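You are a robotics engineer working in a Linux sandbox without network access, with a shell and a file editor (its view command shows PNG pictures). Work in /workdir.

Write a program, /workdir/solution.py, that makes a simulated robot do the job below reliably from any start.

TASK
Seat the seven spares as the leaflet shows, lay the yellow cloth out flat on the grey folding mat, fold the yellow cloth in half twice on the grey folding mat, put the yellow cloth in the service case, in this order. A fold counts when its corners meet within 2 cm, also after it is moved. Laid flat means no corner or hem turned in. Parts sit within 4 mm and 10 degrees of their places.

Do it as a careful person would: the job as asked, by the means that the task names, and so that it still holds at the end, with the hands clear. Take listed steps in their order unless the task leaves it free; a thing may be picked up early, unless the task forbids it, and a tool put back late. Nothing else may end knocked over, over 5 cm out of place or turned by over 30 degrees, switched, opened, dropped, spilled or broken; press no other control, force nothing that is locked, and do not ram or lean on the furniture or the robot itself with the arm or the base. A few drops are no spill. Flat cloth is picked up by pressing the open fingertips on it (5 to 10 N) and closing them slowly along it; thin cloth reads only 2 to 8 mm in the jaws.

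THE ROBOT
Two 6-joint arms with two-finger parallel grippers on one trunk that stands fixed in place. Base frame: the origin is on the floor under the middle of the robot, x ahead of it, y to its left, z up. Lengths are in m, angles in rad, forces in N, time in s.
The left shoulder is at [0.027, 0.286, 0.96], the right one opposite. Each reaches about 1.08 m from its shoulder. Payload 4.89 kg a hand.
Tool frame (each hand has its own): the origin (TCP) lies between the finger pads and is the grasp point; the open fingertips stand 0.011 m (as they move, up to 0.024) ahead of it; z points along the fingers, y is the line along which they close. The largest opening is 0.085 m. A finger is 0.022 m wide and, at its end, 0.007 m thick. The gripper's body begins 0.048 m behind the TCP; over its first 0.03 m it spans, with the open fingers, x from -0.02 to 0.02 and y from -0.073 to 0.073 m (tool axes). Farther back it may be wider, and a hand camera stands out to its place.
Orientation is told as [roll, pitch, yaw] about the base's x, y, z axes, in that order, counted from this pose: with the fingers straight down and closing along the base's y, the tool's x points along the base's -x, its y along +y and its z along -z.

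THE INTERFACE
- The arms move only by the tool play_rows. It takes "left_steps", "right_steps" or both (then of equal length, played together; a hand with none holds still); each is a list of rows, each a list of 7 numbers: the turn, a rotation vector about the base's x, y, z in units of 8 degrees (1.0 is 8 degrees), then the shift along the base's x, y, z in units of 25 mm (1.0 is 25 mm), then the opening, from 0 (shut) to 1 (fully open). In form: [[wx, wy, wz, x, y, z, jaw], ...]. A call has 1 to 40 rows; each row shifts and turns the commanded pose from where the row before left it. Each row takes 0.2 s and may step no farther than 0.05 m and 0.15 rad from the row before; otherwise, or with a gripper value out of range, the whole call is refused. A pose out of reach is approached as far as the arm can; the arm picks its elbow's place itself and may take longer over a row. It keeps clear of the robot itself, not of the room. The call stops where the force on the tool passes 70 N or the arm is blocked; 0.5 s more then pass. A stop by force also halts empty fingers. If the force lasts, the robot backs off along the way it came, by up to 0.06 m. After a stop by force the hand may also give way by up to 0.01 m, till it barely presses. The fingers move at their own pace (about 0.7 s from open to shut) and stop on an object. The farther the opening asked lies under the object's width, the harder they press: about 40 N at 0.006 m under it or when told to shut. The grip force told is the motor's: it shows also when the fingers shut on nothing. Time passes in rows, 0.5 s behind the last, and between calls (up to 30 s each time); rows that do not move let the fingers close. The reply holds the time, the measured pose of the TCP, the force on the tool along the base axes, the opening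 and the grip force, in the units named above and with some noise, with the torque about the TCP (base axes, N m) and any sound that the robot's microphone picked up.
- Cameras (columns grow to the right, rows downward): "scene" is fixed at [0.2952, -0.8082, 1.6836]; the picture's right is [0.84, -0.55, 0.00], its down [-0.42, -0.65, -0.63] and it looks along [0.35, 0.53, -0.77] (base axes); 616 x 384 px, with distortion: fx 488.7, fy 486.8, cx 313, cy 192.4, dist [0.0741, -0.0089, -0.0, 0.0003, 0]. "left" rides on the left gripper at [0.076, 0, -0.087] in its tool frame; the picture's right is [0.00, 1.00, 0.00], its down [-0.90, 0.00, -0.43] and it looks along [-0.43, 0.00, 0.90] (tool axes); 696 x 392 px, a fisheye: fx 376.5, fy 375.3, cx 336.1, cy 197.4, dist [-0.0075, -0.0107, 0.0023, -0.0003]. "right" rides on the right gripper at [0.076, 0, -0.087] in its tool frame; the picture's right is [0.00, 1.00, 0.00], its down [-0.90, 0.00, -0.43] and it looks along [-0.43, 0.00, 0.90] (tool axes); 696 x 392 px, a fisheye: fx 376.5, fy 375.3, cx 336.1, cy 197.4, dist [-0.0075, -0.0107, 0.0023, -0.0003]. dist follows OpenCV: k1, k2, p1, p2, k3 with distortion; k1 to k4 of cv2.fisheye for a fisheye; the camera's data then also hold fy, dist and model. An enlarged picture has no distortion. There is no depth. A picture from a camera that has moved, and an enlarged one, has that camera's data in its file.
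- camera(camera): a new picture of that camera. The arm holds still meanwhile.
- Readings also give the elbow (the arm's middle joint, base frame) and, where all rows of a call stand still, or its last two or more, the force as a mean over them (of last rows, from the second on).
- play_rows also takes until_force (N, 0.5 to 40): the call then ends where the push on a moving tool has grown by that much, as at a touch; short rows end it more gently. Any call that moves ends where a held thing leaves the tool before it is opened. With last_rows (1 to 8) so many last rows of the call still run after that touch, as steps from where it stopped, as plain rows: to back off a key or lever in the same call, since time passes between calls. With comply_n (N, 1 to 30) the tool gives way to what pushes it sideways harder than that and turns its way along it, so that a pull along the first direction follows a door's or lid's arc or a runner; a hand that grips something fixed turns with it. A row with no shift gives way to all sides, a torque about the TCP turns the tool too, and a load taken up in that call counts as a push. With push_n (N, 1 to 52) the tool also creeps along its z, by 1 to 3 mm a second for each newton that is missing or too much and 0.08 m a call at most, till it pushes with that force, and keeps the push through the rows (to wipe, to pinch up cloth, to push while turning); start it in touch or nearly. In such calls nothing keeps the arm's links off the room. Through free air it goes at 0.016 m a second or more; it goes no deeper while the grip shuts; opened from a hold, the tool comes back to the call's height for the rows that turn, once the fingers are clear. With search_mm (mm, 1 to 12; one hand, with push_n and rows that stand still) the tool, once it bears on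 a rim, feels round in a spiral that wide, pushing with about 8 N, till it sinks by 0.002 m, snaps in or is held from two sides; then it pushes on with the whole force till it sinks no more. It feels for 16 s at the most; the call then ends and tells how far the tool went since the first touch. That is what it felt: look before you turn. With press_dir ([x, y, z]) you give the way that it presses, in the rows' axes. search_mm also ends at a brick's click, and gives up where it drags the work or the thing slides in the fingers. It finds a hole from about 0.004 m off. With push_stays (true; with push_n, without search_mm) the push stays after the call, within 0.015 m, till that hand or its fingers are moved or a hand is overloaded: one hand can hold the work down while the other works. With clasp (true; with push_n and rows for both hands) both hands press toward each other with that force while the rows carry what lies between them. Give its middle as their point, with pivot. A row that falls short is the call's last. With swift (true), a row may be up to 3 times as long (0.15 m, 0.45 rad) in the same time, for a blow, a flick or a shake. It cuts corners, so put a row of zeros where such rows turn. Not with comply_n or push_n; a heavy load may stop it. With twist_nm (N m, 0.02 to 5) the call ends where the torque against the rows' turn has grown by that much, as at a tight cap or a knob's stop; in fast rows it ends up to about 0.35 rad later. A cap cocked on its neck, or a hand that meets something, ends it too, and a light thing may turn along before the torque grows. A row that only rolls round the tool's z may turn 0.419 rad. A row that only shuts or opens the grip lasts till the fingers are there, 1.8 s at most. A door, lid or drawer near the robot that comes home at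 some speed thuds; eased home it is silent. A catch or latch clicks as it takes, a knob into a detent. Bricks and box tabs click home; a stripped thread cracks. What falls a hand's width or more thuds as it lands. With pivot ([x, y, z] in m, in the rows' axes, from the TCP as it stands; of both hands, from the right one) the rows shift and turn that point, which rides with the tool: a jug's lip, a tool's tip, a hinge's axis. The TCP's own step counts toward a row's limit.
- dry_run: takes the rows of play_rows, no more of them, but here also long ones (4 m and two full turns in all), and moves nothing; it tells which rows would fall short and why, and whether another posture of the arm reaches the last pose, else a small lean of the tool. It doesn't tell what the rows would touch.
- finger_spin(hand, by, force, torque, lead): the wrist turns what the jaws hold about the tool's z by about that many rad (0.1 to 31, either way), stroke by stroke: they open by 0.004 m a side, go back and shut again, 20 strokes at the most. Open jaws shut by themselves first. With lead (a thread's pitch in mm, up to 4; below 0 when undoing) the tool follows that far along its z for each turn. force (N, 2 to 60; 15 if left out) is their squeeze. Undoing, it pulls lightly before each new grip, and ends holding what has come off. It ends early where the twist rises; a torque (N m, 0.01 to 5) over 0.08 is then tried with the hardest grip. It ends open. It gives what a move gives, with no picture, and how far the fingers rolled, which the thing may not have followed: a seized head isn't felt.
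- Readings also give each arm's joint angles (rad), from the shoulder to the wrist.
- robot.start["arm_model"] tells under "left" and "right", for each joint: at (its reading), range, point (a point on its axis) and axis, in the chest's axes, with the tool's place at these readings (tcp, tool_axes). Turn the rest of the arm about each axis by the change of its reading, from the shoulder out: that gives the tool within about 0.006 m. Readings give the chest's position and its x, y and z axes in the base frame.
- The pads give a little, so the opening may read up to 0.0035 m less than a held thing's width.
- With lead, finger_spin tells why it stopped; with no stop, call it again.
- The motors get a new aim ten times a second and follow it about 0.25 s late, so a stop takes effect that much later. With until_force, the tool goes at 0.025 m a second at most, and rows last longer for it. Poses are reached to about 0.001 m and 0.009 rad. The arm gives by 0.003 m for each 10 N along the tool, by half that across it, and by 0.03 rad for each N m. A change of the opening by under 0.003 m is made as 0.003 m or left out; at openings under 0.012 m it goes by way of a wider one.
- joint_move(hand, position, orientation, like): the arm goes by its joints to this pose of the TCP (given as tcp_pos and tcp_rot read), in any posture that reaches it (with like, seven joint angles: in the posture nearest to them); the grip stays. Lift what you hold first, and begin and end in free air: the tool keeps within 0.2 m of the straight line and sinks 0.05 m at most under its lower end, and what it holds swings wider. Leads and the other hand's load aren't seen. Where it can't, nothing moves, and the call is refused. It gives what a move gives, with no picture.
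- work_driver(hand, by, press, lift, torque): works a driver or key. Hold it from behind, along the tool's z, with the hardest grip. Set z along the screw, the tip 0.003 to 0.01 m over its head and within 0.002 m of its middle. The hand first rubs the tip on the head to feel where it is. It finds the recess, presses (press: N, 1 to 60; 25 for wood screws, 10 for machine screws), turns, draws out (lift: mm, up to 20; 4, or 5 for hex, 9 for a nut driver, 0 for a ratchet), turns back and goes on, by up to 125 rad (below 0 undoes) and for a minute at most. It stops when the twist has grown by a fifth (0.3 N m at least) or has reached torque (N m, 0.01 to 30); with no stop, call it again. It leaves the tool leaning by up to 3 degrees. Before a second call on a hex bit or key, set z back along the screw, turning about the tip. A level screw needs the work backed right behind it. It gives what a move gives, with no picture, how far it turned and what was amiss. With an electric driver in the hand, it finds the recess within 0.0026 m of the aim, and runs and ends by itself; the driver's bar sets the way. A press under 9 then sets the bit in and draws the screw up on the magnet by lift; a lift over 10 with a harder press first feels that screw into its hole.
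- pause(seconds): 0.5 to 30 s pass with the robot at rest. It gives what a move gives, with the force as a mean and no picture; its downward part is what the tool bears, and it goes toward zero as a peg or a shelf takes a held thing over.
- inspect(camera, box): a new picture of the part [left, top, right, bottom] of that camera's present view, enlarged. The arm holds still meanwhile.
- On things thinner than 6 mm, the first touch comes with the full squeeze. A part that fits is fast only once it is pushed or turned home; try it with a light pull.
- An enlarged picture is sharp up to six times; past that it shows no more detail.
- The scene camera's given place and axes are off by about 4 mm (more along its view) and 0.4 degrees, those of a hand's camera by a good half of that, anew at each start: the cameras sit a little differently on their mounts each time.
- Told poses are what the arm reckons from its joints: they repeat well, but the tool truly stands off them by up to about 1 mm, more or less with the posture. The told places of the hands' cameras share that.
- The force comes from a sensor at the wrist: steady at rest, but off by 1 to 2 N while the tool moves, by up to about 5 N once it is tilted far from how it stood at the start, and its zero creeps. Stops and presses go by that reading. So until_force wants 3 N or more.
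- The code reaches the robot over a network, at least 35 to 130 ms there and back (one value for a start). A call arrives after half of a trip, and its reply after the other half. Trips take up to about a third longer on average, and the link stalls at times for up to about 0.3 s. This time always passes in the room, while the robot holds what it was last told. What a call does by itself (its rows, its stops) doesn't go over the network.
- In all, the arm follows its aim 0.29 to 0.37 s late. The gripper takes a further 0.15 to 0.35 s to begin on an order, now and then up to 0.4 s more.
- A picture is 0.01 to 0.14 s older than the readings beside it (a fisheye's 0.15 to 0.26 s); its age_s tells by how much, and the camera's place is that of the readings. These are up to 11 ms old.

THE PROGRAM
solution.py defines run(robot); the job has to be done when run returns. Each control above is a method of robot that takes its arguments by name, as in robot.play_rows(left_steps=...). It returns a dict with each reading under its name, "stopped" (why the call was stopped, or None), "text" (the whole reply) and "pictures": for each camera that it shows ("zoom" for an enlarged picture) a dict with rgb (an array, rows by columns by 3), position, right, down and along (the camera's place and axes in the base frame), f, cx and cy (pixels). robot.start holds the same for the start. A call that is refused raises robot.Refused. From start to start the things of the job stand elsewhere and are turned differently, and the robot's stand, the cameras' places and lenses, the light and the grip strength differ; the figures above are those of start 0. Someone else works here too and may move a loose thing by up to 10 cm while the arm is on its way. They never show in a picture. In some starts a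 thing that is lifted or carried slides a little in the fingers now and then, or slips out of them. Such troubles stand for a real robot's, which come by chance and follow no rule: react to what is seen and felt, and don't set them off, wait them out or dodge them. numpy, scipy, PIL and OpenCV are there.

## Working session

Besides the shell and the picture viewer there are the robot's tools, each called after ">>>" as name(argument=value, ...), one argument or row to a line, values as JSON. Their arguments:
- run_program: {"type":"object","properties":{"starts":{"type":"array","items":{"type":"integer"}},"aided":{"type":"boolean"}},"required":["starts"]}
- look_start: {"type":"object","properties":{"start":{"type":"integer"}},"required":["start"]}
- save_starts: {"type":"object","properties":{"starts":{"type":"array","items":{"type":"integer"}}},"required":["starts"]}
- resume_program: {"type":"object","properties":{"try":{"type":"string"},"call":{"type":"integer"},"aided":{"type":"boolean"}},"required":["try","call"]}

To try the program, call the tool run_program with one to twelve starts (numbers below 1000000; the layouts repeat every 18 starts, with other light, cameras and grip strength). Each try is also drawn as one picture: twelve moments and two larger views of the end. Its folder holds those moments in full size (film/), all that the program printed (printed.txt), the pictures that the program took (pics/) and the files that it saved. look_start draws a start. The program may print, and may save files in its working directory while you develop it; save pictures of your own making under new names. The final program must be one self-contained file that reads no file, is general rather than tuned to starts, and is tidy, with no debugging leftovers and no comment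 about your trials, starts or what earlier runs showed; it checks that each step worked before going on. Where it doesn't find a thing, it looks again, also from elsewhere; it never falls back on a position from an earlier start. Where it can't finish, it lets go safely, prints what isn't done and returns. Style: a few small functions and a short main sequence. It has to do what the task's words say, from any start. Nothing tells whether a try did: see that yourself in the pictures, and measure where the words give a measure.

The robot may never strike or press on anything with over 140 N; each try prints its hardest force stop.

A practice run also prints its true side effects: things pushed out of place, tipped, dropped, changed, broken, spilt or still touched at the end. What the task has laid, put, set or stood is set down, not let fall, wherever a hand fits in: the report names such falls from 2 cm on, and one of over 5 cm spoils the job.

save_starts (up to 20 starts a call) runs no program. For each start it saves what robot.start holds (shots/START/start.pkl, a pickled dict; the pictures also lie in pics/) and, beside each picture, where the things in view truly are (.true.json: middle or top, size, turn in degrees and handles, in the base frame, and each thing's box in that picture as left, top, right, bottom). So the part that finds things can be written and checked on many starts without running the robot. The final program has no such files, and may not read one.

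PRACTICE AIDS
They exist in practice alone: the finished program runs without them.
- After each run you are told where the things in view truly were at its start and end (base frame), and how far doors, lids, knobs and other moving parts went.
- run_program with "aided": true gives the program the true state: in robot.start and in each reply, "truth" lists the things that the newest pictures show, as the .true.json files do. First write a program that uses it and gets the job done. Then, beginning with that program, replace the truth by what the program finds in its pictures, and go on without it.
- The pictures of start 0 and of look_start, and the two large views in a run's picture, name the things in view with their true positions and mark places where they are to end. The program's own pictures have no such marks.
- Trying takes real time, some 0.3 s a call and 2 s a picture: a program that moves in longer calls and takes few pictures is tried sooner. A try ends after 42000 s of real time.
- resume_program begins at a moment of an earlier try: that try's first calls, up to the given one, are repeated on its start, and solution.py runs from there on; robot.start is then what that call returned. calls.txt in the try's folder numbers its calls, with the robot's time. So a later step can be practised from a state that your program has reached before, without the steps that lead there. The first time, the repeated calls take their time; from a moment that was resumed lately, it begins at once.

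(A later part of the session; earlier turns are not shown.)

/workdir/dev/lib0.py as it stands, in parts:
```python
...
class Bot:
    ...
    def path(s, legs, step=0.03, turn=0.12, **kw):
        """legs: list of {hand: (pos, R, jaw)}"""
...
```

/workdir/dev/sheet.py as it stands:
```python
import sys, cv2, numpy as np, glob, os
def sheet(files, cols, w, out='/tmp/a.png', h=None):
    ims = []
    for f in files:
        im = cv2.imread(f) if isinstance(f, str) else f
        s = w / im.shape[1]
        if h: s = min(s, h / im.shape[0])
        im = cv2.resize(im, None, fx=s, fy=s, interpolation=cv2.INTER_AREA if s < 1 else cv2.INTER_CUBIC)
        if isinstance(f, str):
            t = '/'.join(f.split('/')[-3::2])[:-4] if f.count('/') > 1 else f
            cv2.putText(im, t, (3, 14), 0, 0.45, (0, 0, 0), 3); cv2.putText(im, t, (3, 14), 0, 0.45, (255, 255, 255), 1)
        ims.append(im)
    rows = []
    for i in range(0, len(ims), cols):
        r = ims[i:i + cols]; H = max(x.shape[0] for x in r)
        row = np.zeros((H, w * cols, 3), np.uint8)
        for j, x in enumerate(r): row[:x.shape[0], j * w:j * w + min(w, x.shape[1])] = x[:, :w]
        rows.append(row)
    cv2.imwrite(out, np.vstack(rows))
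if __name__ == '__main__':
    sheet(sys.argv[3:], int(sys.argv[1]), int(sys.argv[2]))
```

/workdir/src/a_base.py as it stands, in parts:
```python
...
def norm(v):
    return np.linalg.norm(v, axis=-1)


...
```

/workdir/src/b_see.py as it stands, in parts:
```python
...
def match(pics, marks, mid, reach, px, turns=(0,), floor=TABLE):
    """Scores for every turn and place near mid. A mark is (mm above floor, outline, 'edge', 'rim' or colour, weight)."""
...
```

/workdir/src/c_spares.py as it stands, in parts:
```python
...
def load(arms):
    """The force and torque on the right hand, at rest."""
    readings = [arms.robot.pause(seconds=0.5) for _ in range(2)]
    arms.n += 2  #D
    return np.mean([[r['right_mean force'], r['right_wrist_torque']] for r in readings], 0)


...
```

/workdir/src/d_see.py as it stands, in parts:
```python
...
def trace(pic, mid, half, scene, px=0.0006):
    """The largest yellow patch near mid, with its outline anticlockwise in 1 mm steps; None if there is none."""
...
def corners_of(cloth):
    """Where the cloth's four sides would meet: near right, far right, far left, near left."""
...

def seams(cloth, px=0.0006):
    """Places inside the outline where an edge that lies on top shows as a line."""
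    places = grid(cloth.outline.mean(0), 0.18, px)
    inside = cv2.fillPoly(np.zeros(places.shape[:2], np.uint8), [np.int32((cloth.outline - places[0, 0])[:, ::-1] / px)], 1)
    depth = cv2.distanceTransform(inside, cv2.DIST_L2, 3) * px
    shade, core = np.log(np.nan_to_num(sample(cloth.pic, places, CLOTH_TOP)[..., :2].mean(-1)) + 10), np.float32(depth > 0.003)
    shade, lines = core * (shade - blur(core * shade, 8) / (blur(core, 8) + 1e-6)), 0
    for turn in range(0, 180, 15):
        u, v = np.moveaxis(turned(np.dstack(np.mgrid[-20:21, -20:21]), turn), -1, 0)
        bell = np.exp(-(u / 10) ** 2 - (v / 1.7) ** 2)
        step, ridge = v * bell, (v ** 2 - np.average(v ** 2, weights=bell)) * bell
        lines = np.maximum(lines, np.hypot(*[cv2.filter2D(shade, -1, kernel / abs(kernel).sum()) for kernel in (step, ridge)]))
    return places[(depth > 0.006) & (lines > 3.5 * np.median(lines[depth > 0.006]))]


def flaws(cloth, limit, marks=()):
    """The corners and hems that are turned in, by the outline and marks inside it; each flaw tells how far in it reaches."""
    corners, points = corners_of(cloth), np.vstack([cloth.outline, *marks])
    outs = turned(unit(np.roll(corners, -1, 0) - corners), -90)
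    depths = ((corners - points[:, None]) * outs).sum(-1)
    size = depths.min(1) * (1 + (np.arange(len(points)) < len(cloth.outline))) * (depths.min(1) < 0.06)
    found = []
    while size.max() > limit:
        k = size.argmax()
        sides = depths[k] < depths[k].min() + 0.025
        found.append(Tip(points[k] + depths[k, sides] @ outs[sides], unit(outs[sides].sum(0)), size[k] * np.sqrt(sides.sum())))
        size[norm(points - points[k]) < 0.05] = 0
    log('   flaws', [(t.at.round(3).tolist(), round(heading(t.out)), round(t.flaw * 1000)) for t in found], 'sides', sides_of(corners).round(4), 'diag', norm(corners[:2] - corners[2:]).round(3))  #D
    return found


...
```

```bash
cd /workdir && ls runs | tail -40 | tr '\n' ' '; echo; python3 dev/ends.py 128 | cut -c1-330; ls runs/128_start111 | head -80 | tr '\n' ' '; ls dev | tr '\n' ' '
```

```text
107_start95 107_start97 107_start98 107_start99 108_start103 109_start103 110_start103 111_start103 112_start103 113_start103 114_start103 115_start103 116_start103 117_start103 118_start103 119_start103 120_start103 121_start103 122_start103 123_start103 124_start103 125_start103 126_start103 127_start103 128_start108 128_start109 128_start110 128_start111 128_start112 128_start113 128_start115 128_start116 128_start117 128_start120 128_start121 128_start122 129_start117 130_start117 131_start117 132_start117 
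== 108 layout 0
  FLAT 186 372   z [4. 0. 0. 1.] 1.0 | 
  FOLD1 1 197 407 [5, 10]  z [ 0. -6. -7. 3.] 0.51 |  hang [19. 19.]  [ 5.8 1.2 4.4 -0.7] fill 1.017 tips [0.9 1.8 0.6 0.8]
  FOLD2 2 220 450 (13, 9)  z [ 0. 11. 11. 1.] 0.27 |  faces45:l 2.4/40 faces45:r 2.4/40  [ 2.2 6.2 -1.2 -0.7] fill 1.022 tips [1.1 0.5 2.7 7.1 0.7]
  STOW 3 241 491 (19, 14)  z [ 2. 14. 14. 3.] 0.26 |  tighten:r 7.9/12 shut:r 7.3/28 pinch:r 6.8/26 stowed:r 6.4/25  [ 1.4 1.4 -0.5 -0.8] fill 1.007 tips [1. 0.5 4.3 8.1 0.6]
== 109 layout 1
  FLAT 208 405   z [2. 4. 0. 4.] 0.99 | 
  FOLD1 None 219 447 [10, 20]  z [ 3. -4. -9. 7.] 0.52 |  hang [17. 19.]  [12.6 -0.7 0.4 2. ] fill 1.016 tips [1.7 4.8 7.7 0.9 0.8]
  FOLD2 2 242 502 (135, 135)  z [ 0. 17. 15. 2.] 0.27 |  faces45:l 2.5/34 faces45:r 7.6/16  [10.9 -2.1 -1.3 0.2] fill 1.015 tips [1. 2.8 0.5 0.6]
  STOW None 262 536 (130, 130)  z [ 3. 15. 14. 2.] 0.27 |  shut:r 8.3/30 pinch:r 7.6/28 stowed:r 7.6/27  [ 1.2 20.6 1.8 -9.2] fill 1.018 tips [1.7 8.7 1.4 1. 0.8 2.4]
    !not done the cloth could not be folded and stowed
== 110 layout 2
  FLAT 190 343   z [0. 0. 0. 8.] 1.0 | 
  FOLD1 1 201 379 [3, 8]  z [ 7. -6. -9. 0.] 0.53 |  hang [18. 18.]  [ 2.5 0.7 1.7 -1.7] fill 1.006 tips [0.8 0.4 0.5 0.7]
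  FOLD2 2 226 419 (12, 11)  z [1. 5. 7. 0.] 0.27 |  faces35:l 11.2/19 faces35:r 2.5/29  [-0.1 5. -1.6 -1.4] fill 1.005 tips [0.8 1.1 1.9 0.5]
  STOW 3 246 450 (24, 17)  z [12. 20. 19. 2.] 0.26 |  shut:r 7.9/27 pinch:r 7.2/25 stowed:r 6.8/24  [ 3.5 -1.1 0.1 1. ] fill 1.018 tips [0.7 1.7 0.5 0.7]
== 111 layout 3
  FLAT 318 613   z [9. 1. 0. 0.] 1.0 | 
  FOLD1 1 329 654 [16, 12]  z [ 0. -2. -8. 2.] 0.5 |  hang [16. 18.]  [ 3.6 -2.2 2.8 1.5] fill 1.005 tips [1.7 5. 3.9 0.8 0.8]
  FOLD2 2 352 714 (125, 124)  z [ 0. 13. 20. 1.] 0.26 |  faces45:l 2.3/24 faces45:r 2.1/4  [-2.9 0.5 2.3 -1. ] fill 0.993 tips [0.9 1.2 0.7 0.7]
  STOW None 373 753 (130, 129)  z [ 2. 21. 25. 2.] 0.26 |  tighten:r 6.1/6 shut:r 4.0/24 pinch:r 3.6/24 stowed:r 3.6/24
    !not done the cloth could not be folded and stowed
== 112 layout 4
  FLAT 203 390   z [0. 3. 0. 0.] 1.0 | 
  FOLD1 1 214 424 [6, 2]  z [-3. 0. 0. -2.] 0.53 |  hang [18. 17.]  [ 2.9 -0.1 0.3 -0.2] fill 1.005 tips [0.7 1.2 0.5 0.6]
  FOLD2 2 237 465 (10, 9)  z [3. 0. 1. 2.] 0.27 |  faces45:l 2.5/35 faces45:r 2.5/34  [ 0.5 2.4 -3.4 -0.8] fill 0.997 tips [1. 0.9 0.7 1.3]
  STOW 3 257 498 (10, 10)  z [7. 2. 2. 2.] 0.25 |  shut:r 7.5/32 pinch:r 7.5/32 stowed:r 7.3/32  [ 2.8 -8.3 -0.5 1.3] fill 0.986 tips [1.1 2.2 0.4 0.6]
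== 113 layout 5
  FLAT 170 315   z [5. 0. 4. 0.] 1.0 | 
  FOLD1 1 182 356 [4, 9]  z [10. -6. -9. 4.] 0.51 |  tighten:l 5.2/3 hang [17. 20.]  [5.8 0.6 2.9 0. ] fill 1.016 tips [0.9 0.6 0.6 0.5]
  FOLD2 2 205 397 (14, 11)  z [ 4. 8. 10. 0.] 0.27 |  faces45:l 2.9/20 faces45:r 2.3/21  [ 1.9 3.1 -0.6 0.5] fill 1.021 tips [1. 1.1 0.4 0.8]
  STOW 3 225 429 (10, 9)  z [4. 6. 9. 2.] 0.26 |  shut:r 8.3/20 pinch:r 7.5/19 stowed:r 7.5/19  [ 1.7 -5.5 -0.2 -1.9] fill 0.984 tips [0.9 0.9 0.5 0.6]
== 115 layout 7
  FLAT 277 516   z [0. 0. 0. 0.] 1.0 | 
  FOLD1 1 289 558 [274, 277]  z [6. 6. 0. 2.] 0.5 |  tighten:l 4.3/3 tighten:r 4.7/2 hang [19. 18.]  [ 3.7 0.7 2.2 -0.2] fill 1.013 tips [0.4 0.7 0.5 0.6]
  FOLD2 2 312 600 (10, 10)  z [3. 3. 6. 4.] 0.27 |  faces45:l 2.7/20 faces45:r 2.3/21  [ 1.3 0.3 -1.4 0.1] fill 1.002 tips [1. 0.5 0.4 0.6]
  STOW 3 332 634 (12, 12)  z [5. 6. 8. 5.] 0.26 |  shut:r 7.4/19 pinch:r 6.6/18 stowed:r 6.6/17  [ 3.3 -7.6 1.9 -0.8] fill 0.992 tips [0.6 1.5 0.6 0.4]
== 116 layout 8
  FLAT 203 379   z [8. 0. 0. 1.] 0.99 | 
  FOLD1 1 214 416 [8, 9]  z [ 0. -5. -8. 4.] 0.5 |  !  SHORT 208 left [  0.8212  -0.1681   0.9186   0.      18.     -10.       0.    ] [ 0.8524 -0.0655   !  SHORT 208 right [  0.5925  -0.1618   0.9176   0.       4.     -25.       0.    ] [ 0.6193 -0.0768  hang [19. 20.]  [ 7.3 1. 1.3 -0.3] fill 1.012 tips [0.5 1.5 1. 0.5]
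  FOLD2 2 237 467 (14, 10)  z [ 0. 10. 10. 0.] 0.27 |  faces45:l 2.8/26 faces45:r 3.2/6  [-0.9 4.1 -1.9 -1.8] fill 1.001 tips [1.1 0.5 0.8 0.6]
  STOW 3 257 501 (12, 11)  z [ 2. 12. 9. 3.] 0.25 |  shut:r 8.4/26 pinch:r 7.6/23 stowed:r 7.1/22  [ 2.7 -4.7 1.5 -1.4] fill 0.995 tips [1. 0.8 0.8 0.5]
== 117 layout 9
  FLAT 232 424   z [1. 6. 0. 0.] 1.0 | 
  FOLD1 1 243 458 [275, 278]  z [ 2. 0. -4. -3.] 0.5 |  hang [19. 19.]  [ 3.5 -3.2 1.4 -0.7] fill 0.995 tips [0.5 0.4 0.6 0.6]
  FOLD2 2 266 500 (10, 10)  z [2. 0. 5. 2.] 0.25 |  faces45:l 2.5/32 faces45:r 2.5/32  [ 1.3 -1.6 1.2 -1. ] fill 1.003 tips [1.2 0.5 0.6 0.8]
  STOW None 286 532 (133, 131)  z [ 2. 26. 4. 2.] 0.25 |  shut:r 8.4/31 pinch:r 8.4/30 stowed:r 8.4/30
    !not done the cloth could not be folded and stowed
== 120 layout 12
  FLAT 169 308   z [1. 0. 0. 0.] 0.99 | 
  FOLD1 1 180 346 [2, 6]  z [ 6. -5. -7. 2.] 0.52 |  hang [17. 18.]  [ 0.7 1.4 2.7 -0.8] fill 1.010 tips [0.6 0.4 0.3 0.9]
  FOLD2 2 203 388 (9, 8)  z [2. 4. 5. 0.] 0.27 |  faces45:l 2.5/42 faces45:r 2.5/41  [ 1.2 0.9 -3.4 -0.9] fill 0.995 tips [0.8 0.9 0.5 0.7]
  STOW 3 223 421 (19, 11)  z [ 8. 16. 19. 2.] 0.26 |  shut:r 7.2/27 pinch:r 7.2/26 stowed:r 7.2/26  [ 2.3 -5.6 0.9 -1.5] fill 0.996 tips [0.6 1.3 0.4 0.6]
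== 121 layout 13
  FLAT 275 562   z [ 0. 11. 0. 0.] 1.0 | 
  FOLD1 1 287 605 [21, 4]  z [-4. 15. 1. -4.] 0.5 |  tighten:l 6.1/2 hang [18. 19.]  [ 2.7 0.6 2.6 -1.1] fill 1.005 tips [0.9 0.6 0.6 0.7]
  FOLD2 2 310 658 (19, 11)  z [18. 12. 0. 16.] 0.26 |  faces45:l 2.7/22 faces45:r 2.3/22  [-4.3 0.7 1.2 -0.9] fill 0.991 tips [1.1 0.6 1.2 0.5]
  STOW 3 330 692 (14, 13)  z [18. 16. 11. 22.] 0.25 |  shut:r 4.9/22 pinch:r 4.9/21 stowed:r 4.9/22  [-5.5 -1.9 1.9 1.3] fill 0.981 tips [1.2 0.7 5.2 5.7 3. 0.5]
== 122 layout 14
  FLAT 207 370   z [7. 0. 1. 0.] 1.0 | 
  FOLD1 1 218 405 [275, 274]  z [ 0. 4. -4. -6.] 0.51 |  hang [21. 17.]  [ 4. 0.4 1.4 -1.3] fill 1.008 tips [0.4 0.8 0.5 0.7]
  FOLD2 2 241 448 (10, 9)  z [0. 2. 4. 7.] 0.26 |  faces45:l 2.3/40 faces45:r 2.3/40  [ 5.9 3. -0.5 0.8] fill 1.031 tips [0.8 0.7 0.5 0.6]
  STOW 3 261 480 (10, 9)  z [ 2. 3. 6. 10.] 0.26 |  shut:r 8.9/40 pinch:r 7.3/34 stowed:r 6.9/34  [ 3.3 -1.8 1.2 -0.4] fill 1.012 tips [0.7 0.8 0.4 0.5]
calls.txt cu_333_c0_0.pkl cu_335_c0_1.pkl cu_355_c1_1.pkl cu_376_c2_1.pkl film film.png log.txt pics printed.txt scene.pkl solution.py st_239.pkl st_251.pkl st_295.pkl st_311.pkl sv_051_left.jpg sv_051_left.pkl sv_063_right.jpg sv_063_right.pkl sv_071_left.jpg sv_071_left.pkl sv_084_right.jpg sv_084_right.pkl sv_092_left.jpg sv_092_left.pkl sv_105_right.jpg sv_105_right.pkl sv_113_left.jpg sv_113_left.pkl sv_125_right.jpg sv_125_right.pkl sv_133_left.jpg sv_133_left.pkl sv_147_left.jpg sv_147_left.pkl sv_163_right.jpg sv_163_right.pkl sv_171_left.jpg sv_171_left.pkl sv_184_right.jpg sv_184_right.pkl sv_202_left.jpg sv_202_left.pkl sv_217_faces.jpg sv_219_faces.jpg sv_227_left.jpg sv_227_left.pkl sv_236_left.jpg sv_236_left.pkl sv_248_left.jpg sv_248_left.pkl sv_260_left.jpg sv_260_left.pkl sv_275_faces.jpg sv_277_faces.jpg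 sv_285_left.jpg sv_285_left.pkl sv_292_left.jpg sv_292_left.pkl sv_308_left.jpg sv_308_left.pkl sv_318_left.jpg sv_318_left.pkl sv_329_left.jpg sv_329_left.pkl sv_331_f0_s.jpg sv_342_faces.jpg sv_344_faces.jpg sv_347_over.jpg sv_352_left.jpg sv_352_left.pkl sv_353_f1_s.jpg sv_369_lay_s.jpg sv_373_right.jpg sv_373_right.pkl sv_374_f2_s.jpg cal0.py cal1.py col.py corner.py e1.py e2.py e3.py e4.py e5.py e6.py e7.py e8.py e9.py ends.py env.py firstlay.py flat1.py flat2.py hang.py lib0.py lib1.py lib2.py pin.py prof.py rim.py see.py sheet.py sl.py sp.py stack.py stages.py state.py story.py story.sh sum.py t1.py t10.py t11.py t2.py t3.py t4.py t5.py t6.py t7.py t8.py t9.py tail.py tops.py vis0.py zs.py 
```

```bash
cd /workdir && cat dev/env.py; cat > dev/chk.py <<'EOF'
import sys,glob,re,pickle,os
os.chdir('/tmp')
src=''.join(open('/workdir/src/'+f).read() for f in 'a_base.py b_see.py c_spares.py d_see.py e_flat.py f_fold.py'.split())
exec(src)
log=lambda *a:None
def load_scene(r):
    mat,leaflet,case,mount=pickle.load(open(r+'/scene.pkl','rb'))
    return SimpleNamespace(mat=mat,brink=mat[0]-0.218,leaflet=leaflet,case=case,loose=[],filled=7)
def stages(run,pat):
    for r in sorted(glob.glob('/workdir/runs/%s_start*'%run), key=lambda r:int(r.split('start')[1])):
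        if not os.path.exists(r+'/scene.pkl'): continue
        scene=load_scene(r); last=None
        for l in open(r+'/log.txt'):
            m=re.match(r'\s+cloth (\d+) (\w+)',l)
            if m: last='%s/sv_%03d_%s.pkl'%(r,int(m[1]),m[2])
            if re.match(pat,l):
                pic,tr,mid=pickle.load(open(last,'rb'))
                yield r.split('/')[-1],l.strip(),scene,trace(pic,mid,0.28,scene),tr
def cornerfl(cloth):
    out=[]
    for c in corners_of(cloth):
        t=min(cloth.tips,key=lambda t:norm(t.at-c)); out.append('%.1f/%2.0f'%(t.flaw,norm(t.at-c)*1000))
    return out
if __name__=='__main__':
  for run in sys.argv[2:]:
    for name,l,scene,cloth,tr in stages(run,sys.argv[1]):
        C=np.array(tr['own_corners']); K=corners_of(cloth)
        print(name,l,cornerfl(cloth),'miss',[ '%2.0f/%2.0f'%(norm(C[:,:2]-k).min()*1000,(C[norm(C[:,:2]-k).argmin(),2]-0.743)*1000) for k in K],'seams',len(seams(cloth)))
EOF
python3 dev/chk.py FLAT 107 128; python3 dev/chk.py FOLD1 107 128;  python3 dev/chk.py 'FOLD2|STOW' 128
```

```text
import sys, glob, pickle, json, re, cv2, numpy as np
sys.path.insert(0,'dev'); from sheet import sheet
_src=''.join(open('src/'+f).read() for f in ('a_base.py','b_see.py','c_spares.py','d_see.py')).replace("with open('log.txt', 'a') as f: print(*a, file=f)", 'pass')
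exec(_src)
def scene_of(r):
    m=pickle.load(open(r+'/scene.pkl','rb')); return SimpleNamespace(mat=m[0],leaflet=m[1],case=m[2],loose=[],filled=7), m[3]
def pic_of(r,n,mount):
    j=json.load(open(r+'/pics/%03d_zoom.json'%n)); p={k:np.array(v) if isinstance(v,list) else v for k,v in j.items()}
    p['rgb']=cv2.imread(r+'/pics/%03d_zoom.png'%n)[...,::-1]; return trued(p,mount)
def zooms(r): return sorted(int(x.split('/')[-1][:3]) for x in glob.glob(r+'/pics/*_zoom.json'))
107_start90 FLAT 201 402 ['0.6/ 4', '0.6/ 1', '1.0/ 2', '1.3/ 5'] miss [' 3/ 4', ' 3/ 3', ' 1/ 0', ' 4/ 0'] seams 0
107_start91 FLAT 254 504 ['0.9/ 7', '0.9/ 4', '1.3/ 5', '0.6/ 1'] miss [' 5/ 0', ' 3/ 0', '10/11', ' 2/ 0'] seams 0
107_start92 FLAT 193 353 ['0.6/ 2', '0.3/ 1', '0.5/ 5', '0.4/ 2'] miss [' 1/ 0', ' 1/ 0', ' 9/ 7', ' 1/ 0'] seams 0
107_start93 FLAT 190 349 ['0.3/ 2', '5.3/ 8', '0.5/ 2', '0.4/ 3'] miss [' 3/ 0', ' 6/ 1', ' 3/ 4', ' 3/ 0'] seams 0
107_start94 FLAT 151 282 ['0.5/ 4', '0.4/ 1', '1.0/ 3', '0.5/ 2'] miss [' 4/ 0', ' 4/ 0', ' 4/ 4', ' 2/ 0'] seams 0
107_start95 FLAT 251 478 ['0.4/ 3', '0.6/ 3', '0.8/ 1', '1.3/ 8'] miss [' 3/ 0', ' 4/ 6', ' 2/ 0', ' 7/ 8'] seams 0
107_start97 FLAT 218 399 ['1.0/ 7', '3.9/ 9', '0.6/ 2', '0.6/ 3'] miss [' 6/ 6', '12/ 8', ' 0/ 4', ' 1/ 0'] seams 0
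107_start98 FLAT 311 606 ['0.7/ 5', '0.5/ 2', '0.5/ 3', '0.6/ 2'] miss [' 4/ 2', ' 4/ 5', ' 2/ 3', ' 2/ 3'] seams 0
107_start99 FLAT 157 279 ['0.5/ 2', '0.2/ 1', '0.7/ 2', '0.5/ 2'] miss [' 2/ 0', ' 3/ 1', ' 4/ 8', ' 1/ 0'] seams 0
107_start103 FLAT 182 337 ['0.9/ 3', '0.4/ 2', '0.3/ 3', '0.4/ 2'] miss [' 4/ 0', ' 2/ 0', ' 4/ 7', ' 2/ 0'] seams 0
107_start104 FLAT 314 603 ['0.5/ 3', '0.4/ 0', '0.6/ 2', '2.3/13'] miss [' 3/ 1', ' 2/ 0', ' 1/ 6', '14/14'] seams 0
128_start108 FLAT 186 372 ['0.6/ 4', '1.4/ 7', '0.4/ 4', '0.5/ 2'] miss [' 3/ 0', ' 6/ 1', ' 3/ 4', ' 1/ 0'] seams 0
128_start109 FLAT 208 405 ['0.9/ 6', '0.7/ 2', '0.8/ 9', '0.4/ 3'] miss [' 5/ 0', ' 1/ 4', '10/ 2', ' 3/ 4'] seams 0
128_start110 FLAT 190 343 ['0.5/ 3', '0.5/ 2', '0.8/ 8', '0.4/ 2'] miss [' 3/ 0', ' 3/ 0', '12/ 8', ' 1/ 0'] seams 0
128_start111 FLAT 318 613 ['0.9/ 5', '4.0/13', '1.0/ 5', '0.4/ 4'] miss [' 4/ 0', '16/ 0', ' 6/ 9', ' 3/ 1'] seams 9
128_start112 FLAT 203 390 ['0.5/ 2', '0.7/ 3', '0.5/ 2', '0.5/ 3'] miss [' 1/ 0', ' 4/ 0', ' 1/ 3', ' 3/ 0'] seams 1900
128_start113 FLAT 170 315 ['0.5/ 4', '0.4/ 7', '1.3/ 4', '0.5/ 2'] miss [' 2/ 0', ' 4/ 5', ' 3/ 0', ' 2/ 4'] seams 0
128_start115 FLAT 277 516 ['0.2/ 1', '0.8/ 2', '1.6/ 5', '0.6/ 6'] miss [' 2/ 0', ' 1/ 0', ' 3/ 0', ' 5/ 0'] seams 0
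128_start116 FLAT 203 379 ['0.4/ 2', '1.2/ 2', '0.7/ 2', '0.5/ 3'] miss [' 1/ 0', ' 1/ 1', ' 4/ 8', ' 2/ 0'] seams 0
128_start117 FLAT 232 424 ['0.3/ 3', '0.3/ 1', '0.3/ 5', '0.5/ 3'] miss [' 2/ 0', ' 3/ 1', ' 7/ 6', ' 2/ 0'] seams 0
128_start120 FLAT 169 308 ['0.5/ 2', '0.3/ 2', '1.0/ 2', '0.4/ 2'] miss [' 1/ 0', ' 1/ 1', ' 2/ 0', ' 1/ 0'] seams 0
128_start121 FLAT 275 562 ['0.5/ 4', '1.4/ 8', '0.5/ 0', '0.8/ 5'] miss [' 3/ 0', '13/11', ' 3/ 0', ' 4/ 0'] seams 0
128_start122 FLAT 207 370 ['0.4/ 1', '0.6/ 3', '0.6/ 3', '0.4/ 3'] miss [' 0/ 1', ' 3/ 0', ' 4/ 7', ' 1/ 0'] seams 0
107_start90 FOLD1 1 212 436 ['0.4/ 5', '0.6/ 3', '0.4/ 0', '0.4/ 2'] miss [' 5/-2', ' 4/ 5', '134/ 8', '129/-5'] seams 0
107_start91 FOLD1 1 265 544 ['3.3/15', '1.0/ 4', '0.6/ 1', '0.6/ 2'] miss ['12/-18', ' 5/ 0', '134/ 0', '104/-1'] seams 0
107_start92 FOLD1 1 204 390 ['2.5/ 7', '0.7/ 4', '0.4/ 2', '0.6/ 1'] miss [' 5/-11', ' 2/ 1', '138/ 1', '111/-13'] seams 0
107_start93 FOLD1 1 201 388 ['0.4/ 5', '0.6/ 3', '0.6/ 0', '0.6/ 1'] miss [' 4/-9', ' 3/ 0', '134/ 2', '134/-10'] seams 0
107_start94 FOLD1 1 162 318 ['0.4/ 4', '0.5/ 3', '0.6/ 1', '0.5/ 1'] miss [' 1/-10', ' 3/ 4', '135/ 3', '138/-7'] seams 0
107_start95 FOLD1 1 262 520 ['0.4/ 3', '0.5/ 3', '0.4/ 1', '0.6/ 2'] miss [' 1/-6', ' 3/ 4', '134/ 9', '132/-15'] seams 0
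107_start97 FOLD1 1 229 437 ['0.7/ 6', '0.7/ 5', '0.6/ 2', '0.9/ 2'] miss [' 4/-7', ' 4/ 0', '128/11', '132/-2'] seams 64
107_start98 FOLD1 1 322 645 ['2.7/ 8', '0.5/12', '0.7/ 6', '0.7/ 2'] miss [' 7/-15', '14/ 6', '112/ 1', '129/-15'] seams 0
107_start99 FOLD1 1 168 320 ['0.5/ 4', '0.3/ 3', '0.5/ 1', '0.5/ 2'] miss [' 2/-10', ' 4/10', '132/ 0', '136/-10'] seams 0
107_start103 FOLD1 1 193 378 ['1.6/ 4', '0.6/ 3', '0.6/ 2', '0.5/ 2'] miss [' 2/-13', ' 2/ 5', '137/ 5', '134/-6'] seams 24
107_start104 FOLD1 1 325 646 ['0.5/ 3', '0.4/ 3', '0.9/ 5', '0.6/ 1'] miss [' 3/-2', ' 4/ 6', '132/ 6', '130/-16'] seams 0
128_start108 FOLD1 1 197 407 ['1.0/ 5', '1.7/ 8', '0.8/ 6', '0.7/ 2'] miss [' 4/-7', ' 7/ 0', '133/ 0', '135/-7'] seams 53
128_start109 FOLD1 None 219 447 ['2.1/ 8', '5.6/14', '0.9/ 9', '0.8/ 3'] miss [' 5/-9', '15/ 3', '123/ 3', '137/-9'] seams 452
128_start110 FOLD1 1 201 379 ['0.8/ 3', '0.4/ 2', '0.5/ 2', '0.7/ 2'] miss [' 3/-6', ' 2/ 7', '134/ 0', '138/-6'] seams 0
128_start111 FOLD1 1 329 654 ['1.7/ 8', '3.8/12', '0.8/ 7', '0.8/ 2'] miss [' 6/-8', '10/ 0', '127/ 0', '136/-8'] seams 0
128_start112 FOLD1 1 214 424 ['0.8/ 2', '1.0/ 5', '0.5/ 6', '0.5/ 3'] miss [' 2/-3', ' 6/ 0', '129/ 0', '137/-2'] seams 5175
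128_start113 FOLD1 1 182 356 ['0.8/ 4', '0.7/ 4', '0.6/ 6', '0.6/ 3'] miss [' 3/-6', ' 9/10', '130/ 4', '137/-6'] seams 0
128_start115 FOLD1 1 289 558 ['0.5/ 2', '0.7/ 3', '0.4/ 2', '0.5/ 1'] miss [' 2/ 2', ' 5/ 6', '133/ 6', '136/ 0'] seams 0
128_start116 FOLD1 1 214 416 ['0.5/ 3', '1.6/ 8', '0.7/ 7', '0.6/ 3'] miss [' 1/-8', ' 9/ 0', '131/ 0', '137/-5'] seams 0
128_start117 FOLD1 1 243 458 ['0.4/ 3', '0.3/ 4', '0.7/ 6', '0.7/ 1'] miss [' 3/-3', ' 4/ 2', '127/ 0', '136/-4'] seams 0
128_start120 FOLD1 1 180 346 ['0.6/ 2', '0.4/ 2', '0.4/ 3', '0.6/ 2'] miss [' 0/-5', ' 2/ 6', '135/ 2', '138/-5'] seams 0
128_start121 FOLD1 1 287 605 ['0.9/ 4', '0.6/ 5', '0.5/ 6', '0.6/ 1'] miss [' 3/-4', ' 5/ 1', '130/15', '135/-4'] seams 47
128_start122 FOLD1 1 218 405 ['0.4/ 4', '0.9/ 4', '0.7/ 1', '0.7/ 2'] miss [' 3/-4', ' 5/ 0', '135/ 0', '135/-6'] seams 0
128_start108 FOLD2 2 220 450 ['1.1/ 3', '0.5/ 3', '2.7/ 9', '0.6/ 3'] miss ['130/11', ' 5/11', '138/ 0', '184/ 1'] seams 427
128_start108 STOW 3 241 491 ['1.0/ 2', '0.5/ 3', '4.3/ 9', '0.6/ 2'] miss ['125/ 2', ' 6/14', '135/ 3', '179/ 2'] seams 280
128_start109 FOLD2 2 242 502 ['1.0/ 7', '2.3/ 6', '0.5/ 7', '0.5/ 3'] miss ['102/17', '10/15', '117/17', '56/17'] seams 5602
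128_start109 STOW None 262 536 ['2.6/ 5', '1.8/ 8', '0.9/14', '0.9/ 9'] miss ['96/15', '15/14', '105/ 3', '57/15'] seams 5450
128_start110 FOLD2 2 226 419 ['0.9/ 2', '1.0/ 4', '1.7/ 7', '0.5/ 2'] miss ['130/ 0', ' 4/ 5', '136/ 0', '184/ 0'] seams 0
128_start110 STOW 3 246 450 ['0.7/ 3', '2.2/ 5', '0.6/ 2', '0.8/ 3'] miss ['128/ 2', ' 9/20', '123/ 2', '175/ 2'] seams 20
128_start111 FOLD2 2 352 714 ['0.9/ 3', '0.9/ 4', '0.7/ 2', '0.7/ 3'] miss ['84/13', ' 9/ 0', '124/13', '70/13'] seams 6489
128_start111 STOW None 373 753 ['0.7/23', '0.7/29', '0.6/26', '0.9/11'] miss ['71/ 2', '31/25', '106/ 2', '66/21'] seams 6315
128_start112 FOLD2 2 237 465 ['1.0/ 2', '0.9/ 4', '0.7/ 5', '1.3/ 3'] miss ['129/ 1', ' 5/ 2', '133/ 0', '183/ 0'] seams 295
128_start112 STOW 3 257 498 ['1.2/ 4', '2.3/11', '0.4/ 5', '0.5/ 3'] miss ['128/ 2', ' 5/ 2', '129/ 2', '184/ 2'] seams 0
128_start113 FOLD2 2 205 397 ['1.0/ 3', '1.1/ 3', '0.4/ 7', '0.7/ 2'] miss ['127/ 4', ' 6/ 8', '136/ 0', '183/ 0'] seams 0
128_start113 STOW 3 225 429 ['0.7/ 4', '0.9/10', '0.4/ 4', '0.6/ 2'] miss ['124/ 4', '11/ 6', '137/ 2', '184/ 2'] seams 54
128_start115 FOLD2 2 312 600 ['0.8/ 2', '0.4/ 2', '0.6/ 1', '0.7/ 4'] miss ['128/ 3', ' 3/ 4', '138/ 3', '187/ 3'] seams 0
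128_start115 STOW 3 332 634 ['0.7/ 5', '1.4/ 6', '0.5/ 6', '0.4/ 4'] miss ['127/ 8', ' 9/ 5', '127/ 6', '183/ 6'] seams 10
128_start116 FOLD2 2 237 467 ['1.1/ 2', '0.5/ 1', '0.8/ 8', '0.6/ 3'] miss ['124/10', ' 5/10', '136/ 0', '184/ 0'] seams 77
128_start116 STOW 3 257 501 ['1.0/ 5', '0.8/ 5', '0.8/ 4', '0.5/ 4'] miss ['127/ 3', ' 7/ 9', '136/ 2', '186/ 3'] seams 157
128_start117 FOLD2 2 266 500 ['1.1/ 4', '0.4/ 3', '0.6/ 3', '0.8/ 4'] miss ['132/ 2', ' 2/ 2', '132/ 0', '186/ 0'] seams 26
128_start117 STOW None 286 532 ['2.1/48', '4.7/47', '6.5/ 3', '1.0/40'] miss ['65/ 2', '64/26', '13/26', '186/26'] seams 4192
128_start120 FOLD2 2 203 388 ['0.9/ 2', '0.9/ 3', '0.5/ 4', '0.7/ 2'] miss ['131/ 0', ' 3/ 4', '137/ 0', '186/ 0'] seams 0
128_start120 STOW 3 223 421 ['0.6/ 4', '1.3/ 4', '0.4/ 1', '0.6/ 3'] miss ['128/ 2', ' 5/16', '133/ 2', '182/ 2'] seams 0
128_start121 FOLD2 2 310 658 ['1.1/ 1', '0.6/ 2', '1.3/ 6', '0.6/ 2'] miss ['121/16', ' 5/ 0', '134/12', '184/12'] seams 127
128_start121 STOW 3 330 692 ['1.2/ 8', '0.6/10', '3.0/ 6', '0.5/ 8'] miss ['116/11', '13/18', '134/16', '181/16'] seams 617
128_start122 FOLD2 2 241 448 ['0.9/ 3', '0.7/ 4', '0.6/ 3', '0.6/ 2'] miss ['134/ 0', ' 5/ 4', '137/ 2', '187/ 0'] seams 31
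128_start122 STOW 3 261 480 ['0.7/ 3', '0.8/ 2', '0.4/ 1', '0.5/ 2'] miss ['131/ 3', ' 5/ 6', '134/ 6', '190/ 2'] seams 0
```

```bash
cd /workdir && python3 dev/sheet.py 4 400 runs/128_start112/sv_203_left.jpg runs/128_start112/sv_214_left.jpg runs/128_start112/sv_237_left.jpg runs/128_start112/sv_257_right.jpg runs/128_start109/sv_219_left.jpg runs/128_start109/sv_242_left.jpg runs/128_start111/sv_329_left.jpg runs/128_start111/sv_352_left.jpg
```

```text
[ WARN:0@0.009] global loadsave.cpp:275 findDecoder imread_('runs/128_start112/sv_203_left.jpg'): can't open/read file: check file path/integrity
Traceback (most recent call last):
  File "/workdir/dev/sheet.py", line 21, in <module>
    sheet(sys.argv[3:], int(sys.argv[1]), int(sys.argv[2]))
    ~~~~~^^^^^^^^^^^^^^^^^^^^^^^^^^^^^^^^^^^^^^^^^^^^^^^^^^
  File "/workdir/dev/sheet.py", line 6, in sheet
    s = w / im.shape[1]
            ^^^^^^^^
AttributeError: 'NoneType' object has no attribute 'shape'
```

View /tmp/a.png

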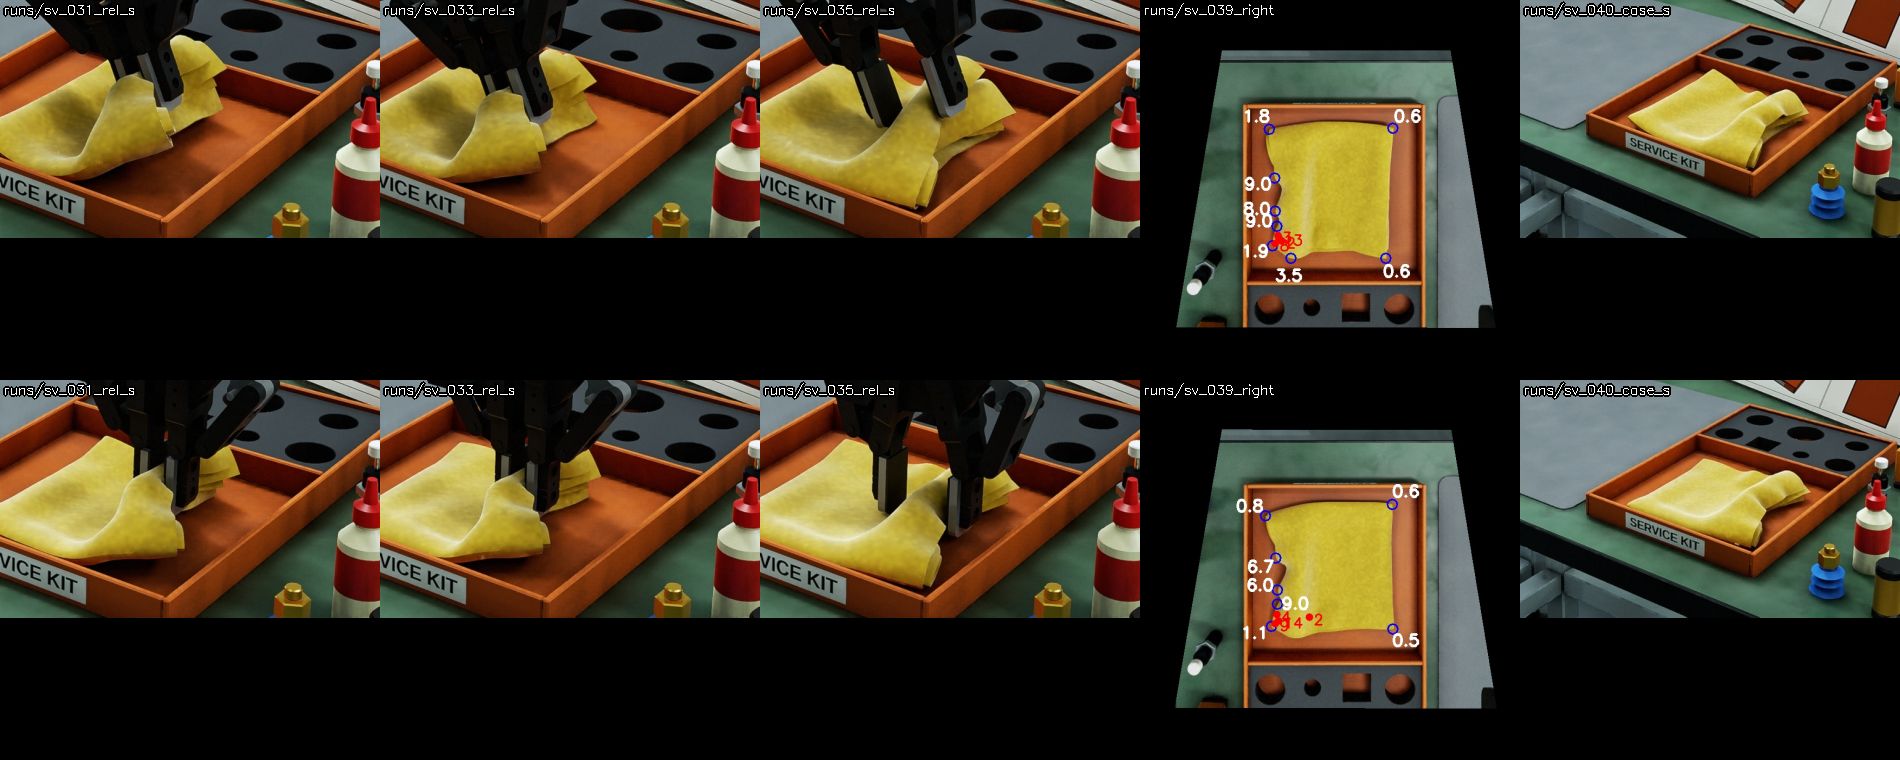

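```bash
cd /workdir && ls runs/128_start112/sv_*left.jpg | tail -5; python3 dev/sheet.py 4 400 $(ls runs/128_start112/sv_*left.jpg | tail -3) runs/128_start112/sv_257_right.jpg runs/128_start109/sv_219_left.jpg runs/128_start109/sv_242_left.jpg runs/128_start111/sv_329_left.jpg runs/128_start111/sv_352_left.jpg
```

```text
runs/128_start112/sv_155_left.jpg
runs/128_start112/sv_191_left.jpg
runs/128_start112/sv_200_left.jpg
runs/128_start112/sv_214_left.jpg
runs/128_start112/sv_237_left.jpg
```

View /tmp/a.png

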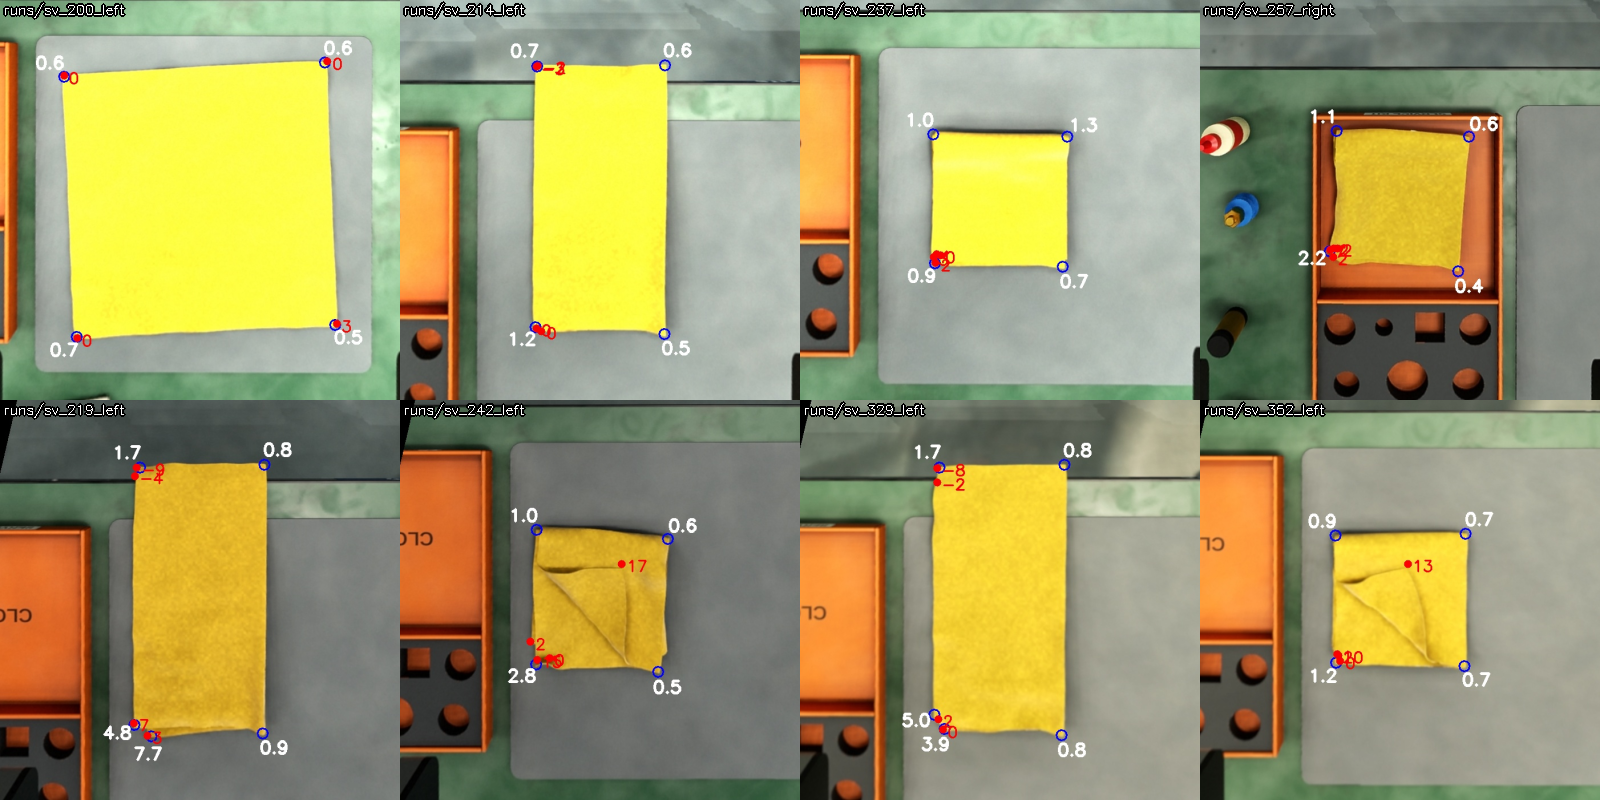

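```bash
cd /workdir && cat > dev/chk2.py <<'EOF'
exec(open('/workdir/dev/chk.py').read().split("if __name__")[0])
s=src[src.index('def seams'):src.index('def flaws')].replace("return places[(depth > 0.006) & (lines > 3.5 * np.median(lines[depth > 0.006]))]","return lines[depth > 0.006]")
exec(s)
for name,l,scene,cloth,tr in stages('128','FLAT|FOLD2'):
    L=seams(cloth); print(name,l,np.percentile(L,[50,90,97,99,99.9]).round(4),[(L>t).sum() for t in (0.02,0.03,0.04)])
EOF
python3 dev/chk2.py | sed 's/np.int64//g'
```

```text
128_start108 FLAT 186 372 [0.0041 0.0061 0.0074 0.0088 0.0115] [(0), (0), (0)]
128_start108 FOLD2 2 220 450 [0.0042 0.0068 0.0095 0.0138 0.0412] [(328), (212), (66)]
128_start109 FLAT 208 405 [0.007  0.0102 0.0119 0.0135 0.0166] [(13), (0), (0)]
128_start109 FOLD2 2 242 502 [0.0085 0.0348 0.0812 0.1394 0.3027] [(7800), (5515), (3807)]
128_start110 FLAT 190 343 [0.0071 0.01   0.0117 0.0132 0.0162] [(0), (0), (0)]
128_start110 FOLD2 2 226 419 [0.0069 0.0099 0.0116 0.0131 0.0156] [(0), (0), (0)]
128_start111 FLAT 318 613 [0.0044 0.0065 0.0077 0.0087 0.011 ] [(0), (0), (0)]
128_start111 FOLD2 2 352 714 [0.0043 0.021  0.0481 0.0932 0.2157] [(4814), (2722), (1767)]
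128_start112 FLAT 203 390 [0.0009 0.0013 0.002  0.0031 0.0047] [(0), (0), (0)]
128_start112 FOLD2 2 237 465 [0.0009 0.0013 0.0017 0.0026 0.0058] [(0), (0), (0)]
128_start113 FLAT 170 315 [0.008  0.0114 0.0133 0.015  0.018 ] [(29), (0), (0)]
128_start113 FOLD2 2 205 397 [0.0077 0.011  0.0128 0.0143 0.0187] [(29), (0), (0)]
128_start115 FLAT 277 516 [0.0063 0.009  0.0106 0.0118 0.0143] [(0), (0), (0)]
128_start115 FOLD2 2 312 600 [0.0043 0.0069 0.0084 0.0096 0.0121] [(0), (0), (0)]
128_start116 FLAT 203 379 [0.0066 0.0095 0.0111 0.0125 0.015 ] [(0), (0), (0)]
128_start116 FOLD2 2 237 467 [0.0054 0.0084 0.0107 0.0139 0.0202] [(49), (0), (0)]
128_start117 FLAT 232 424 [0.0052 0.0074 0.0087 0.0098 0.0119] [(0), (0), (0)]
128_start117 FOLD2 2 266 500 [0.005  0.0075 0.0093 0.0114 0.0156] [(5), (0), (0)]
128_start120 FLAT 169 308 [0.0081 0.0117 0.0138 0.0157 0.0191] [(106), (0), (0)]
128_start120 FOLD2 2 203 388 [0.0082 0.0117 0.0138 0.0157 0.0199] [(44), (0), (0)]
128_start121 FLAT 275 562 [0.0063 0.009  0.0106 0.0119 0.0144] [(0), (0), (0)]
128_start121 FOLD2 2 310 658 [0.0066 0.0098 0.0118 0.0142 0.0357] [(177), (68), (38)]
128_start122 FLAT 207 370 [0.0067 0.0095 0.0111 0.0124 0.0148] [(0), (0), (0)]
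128_start122 FOLD2 2 241 448 [0.0062 0.009  0.0107 0.0128 0.0204] [(60), (0), (0)]
```

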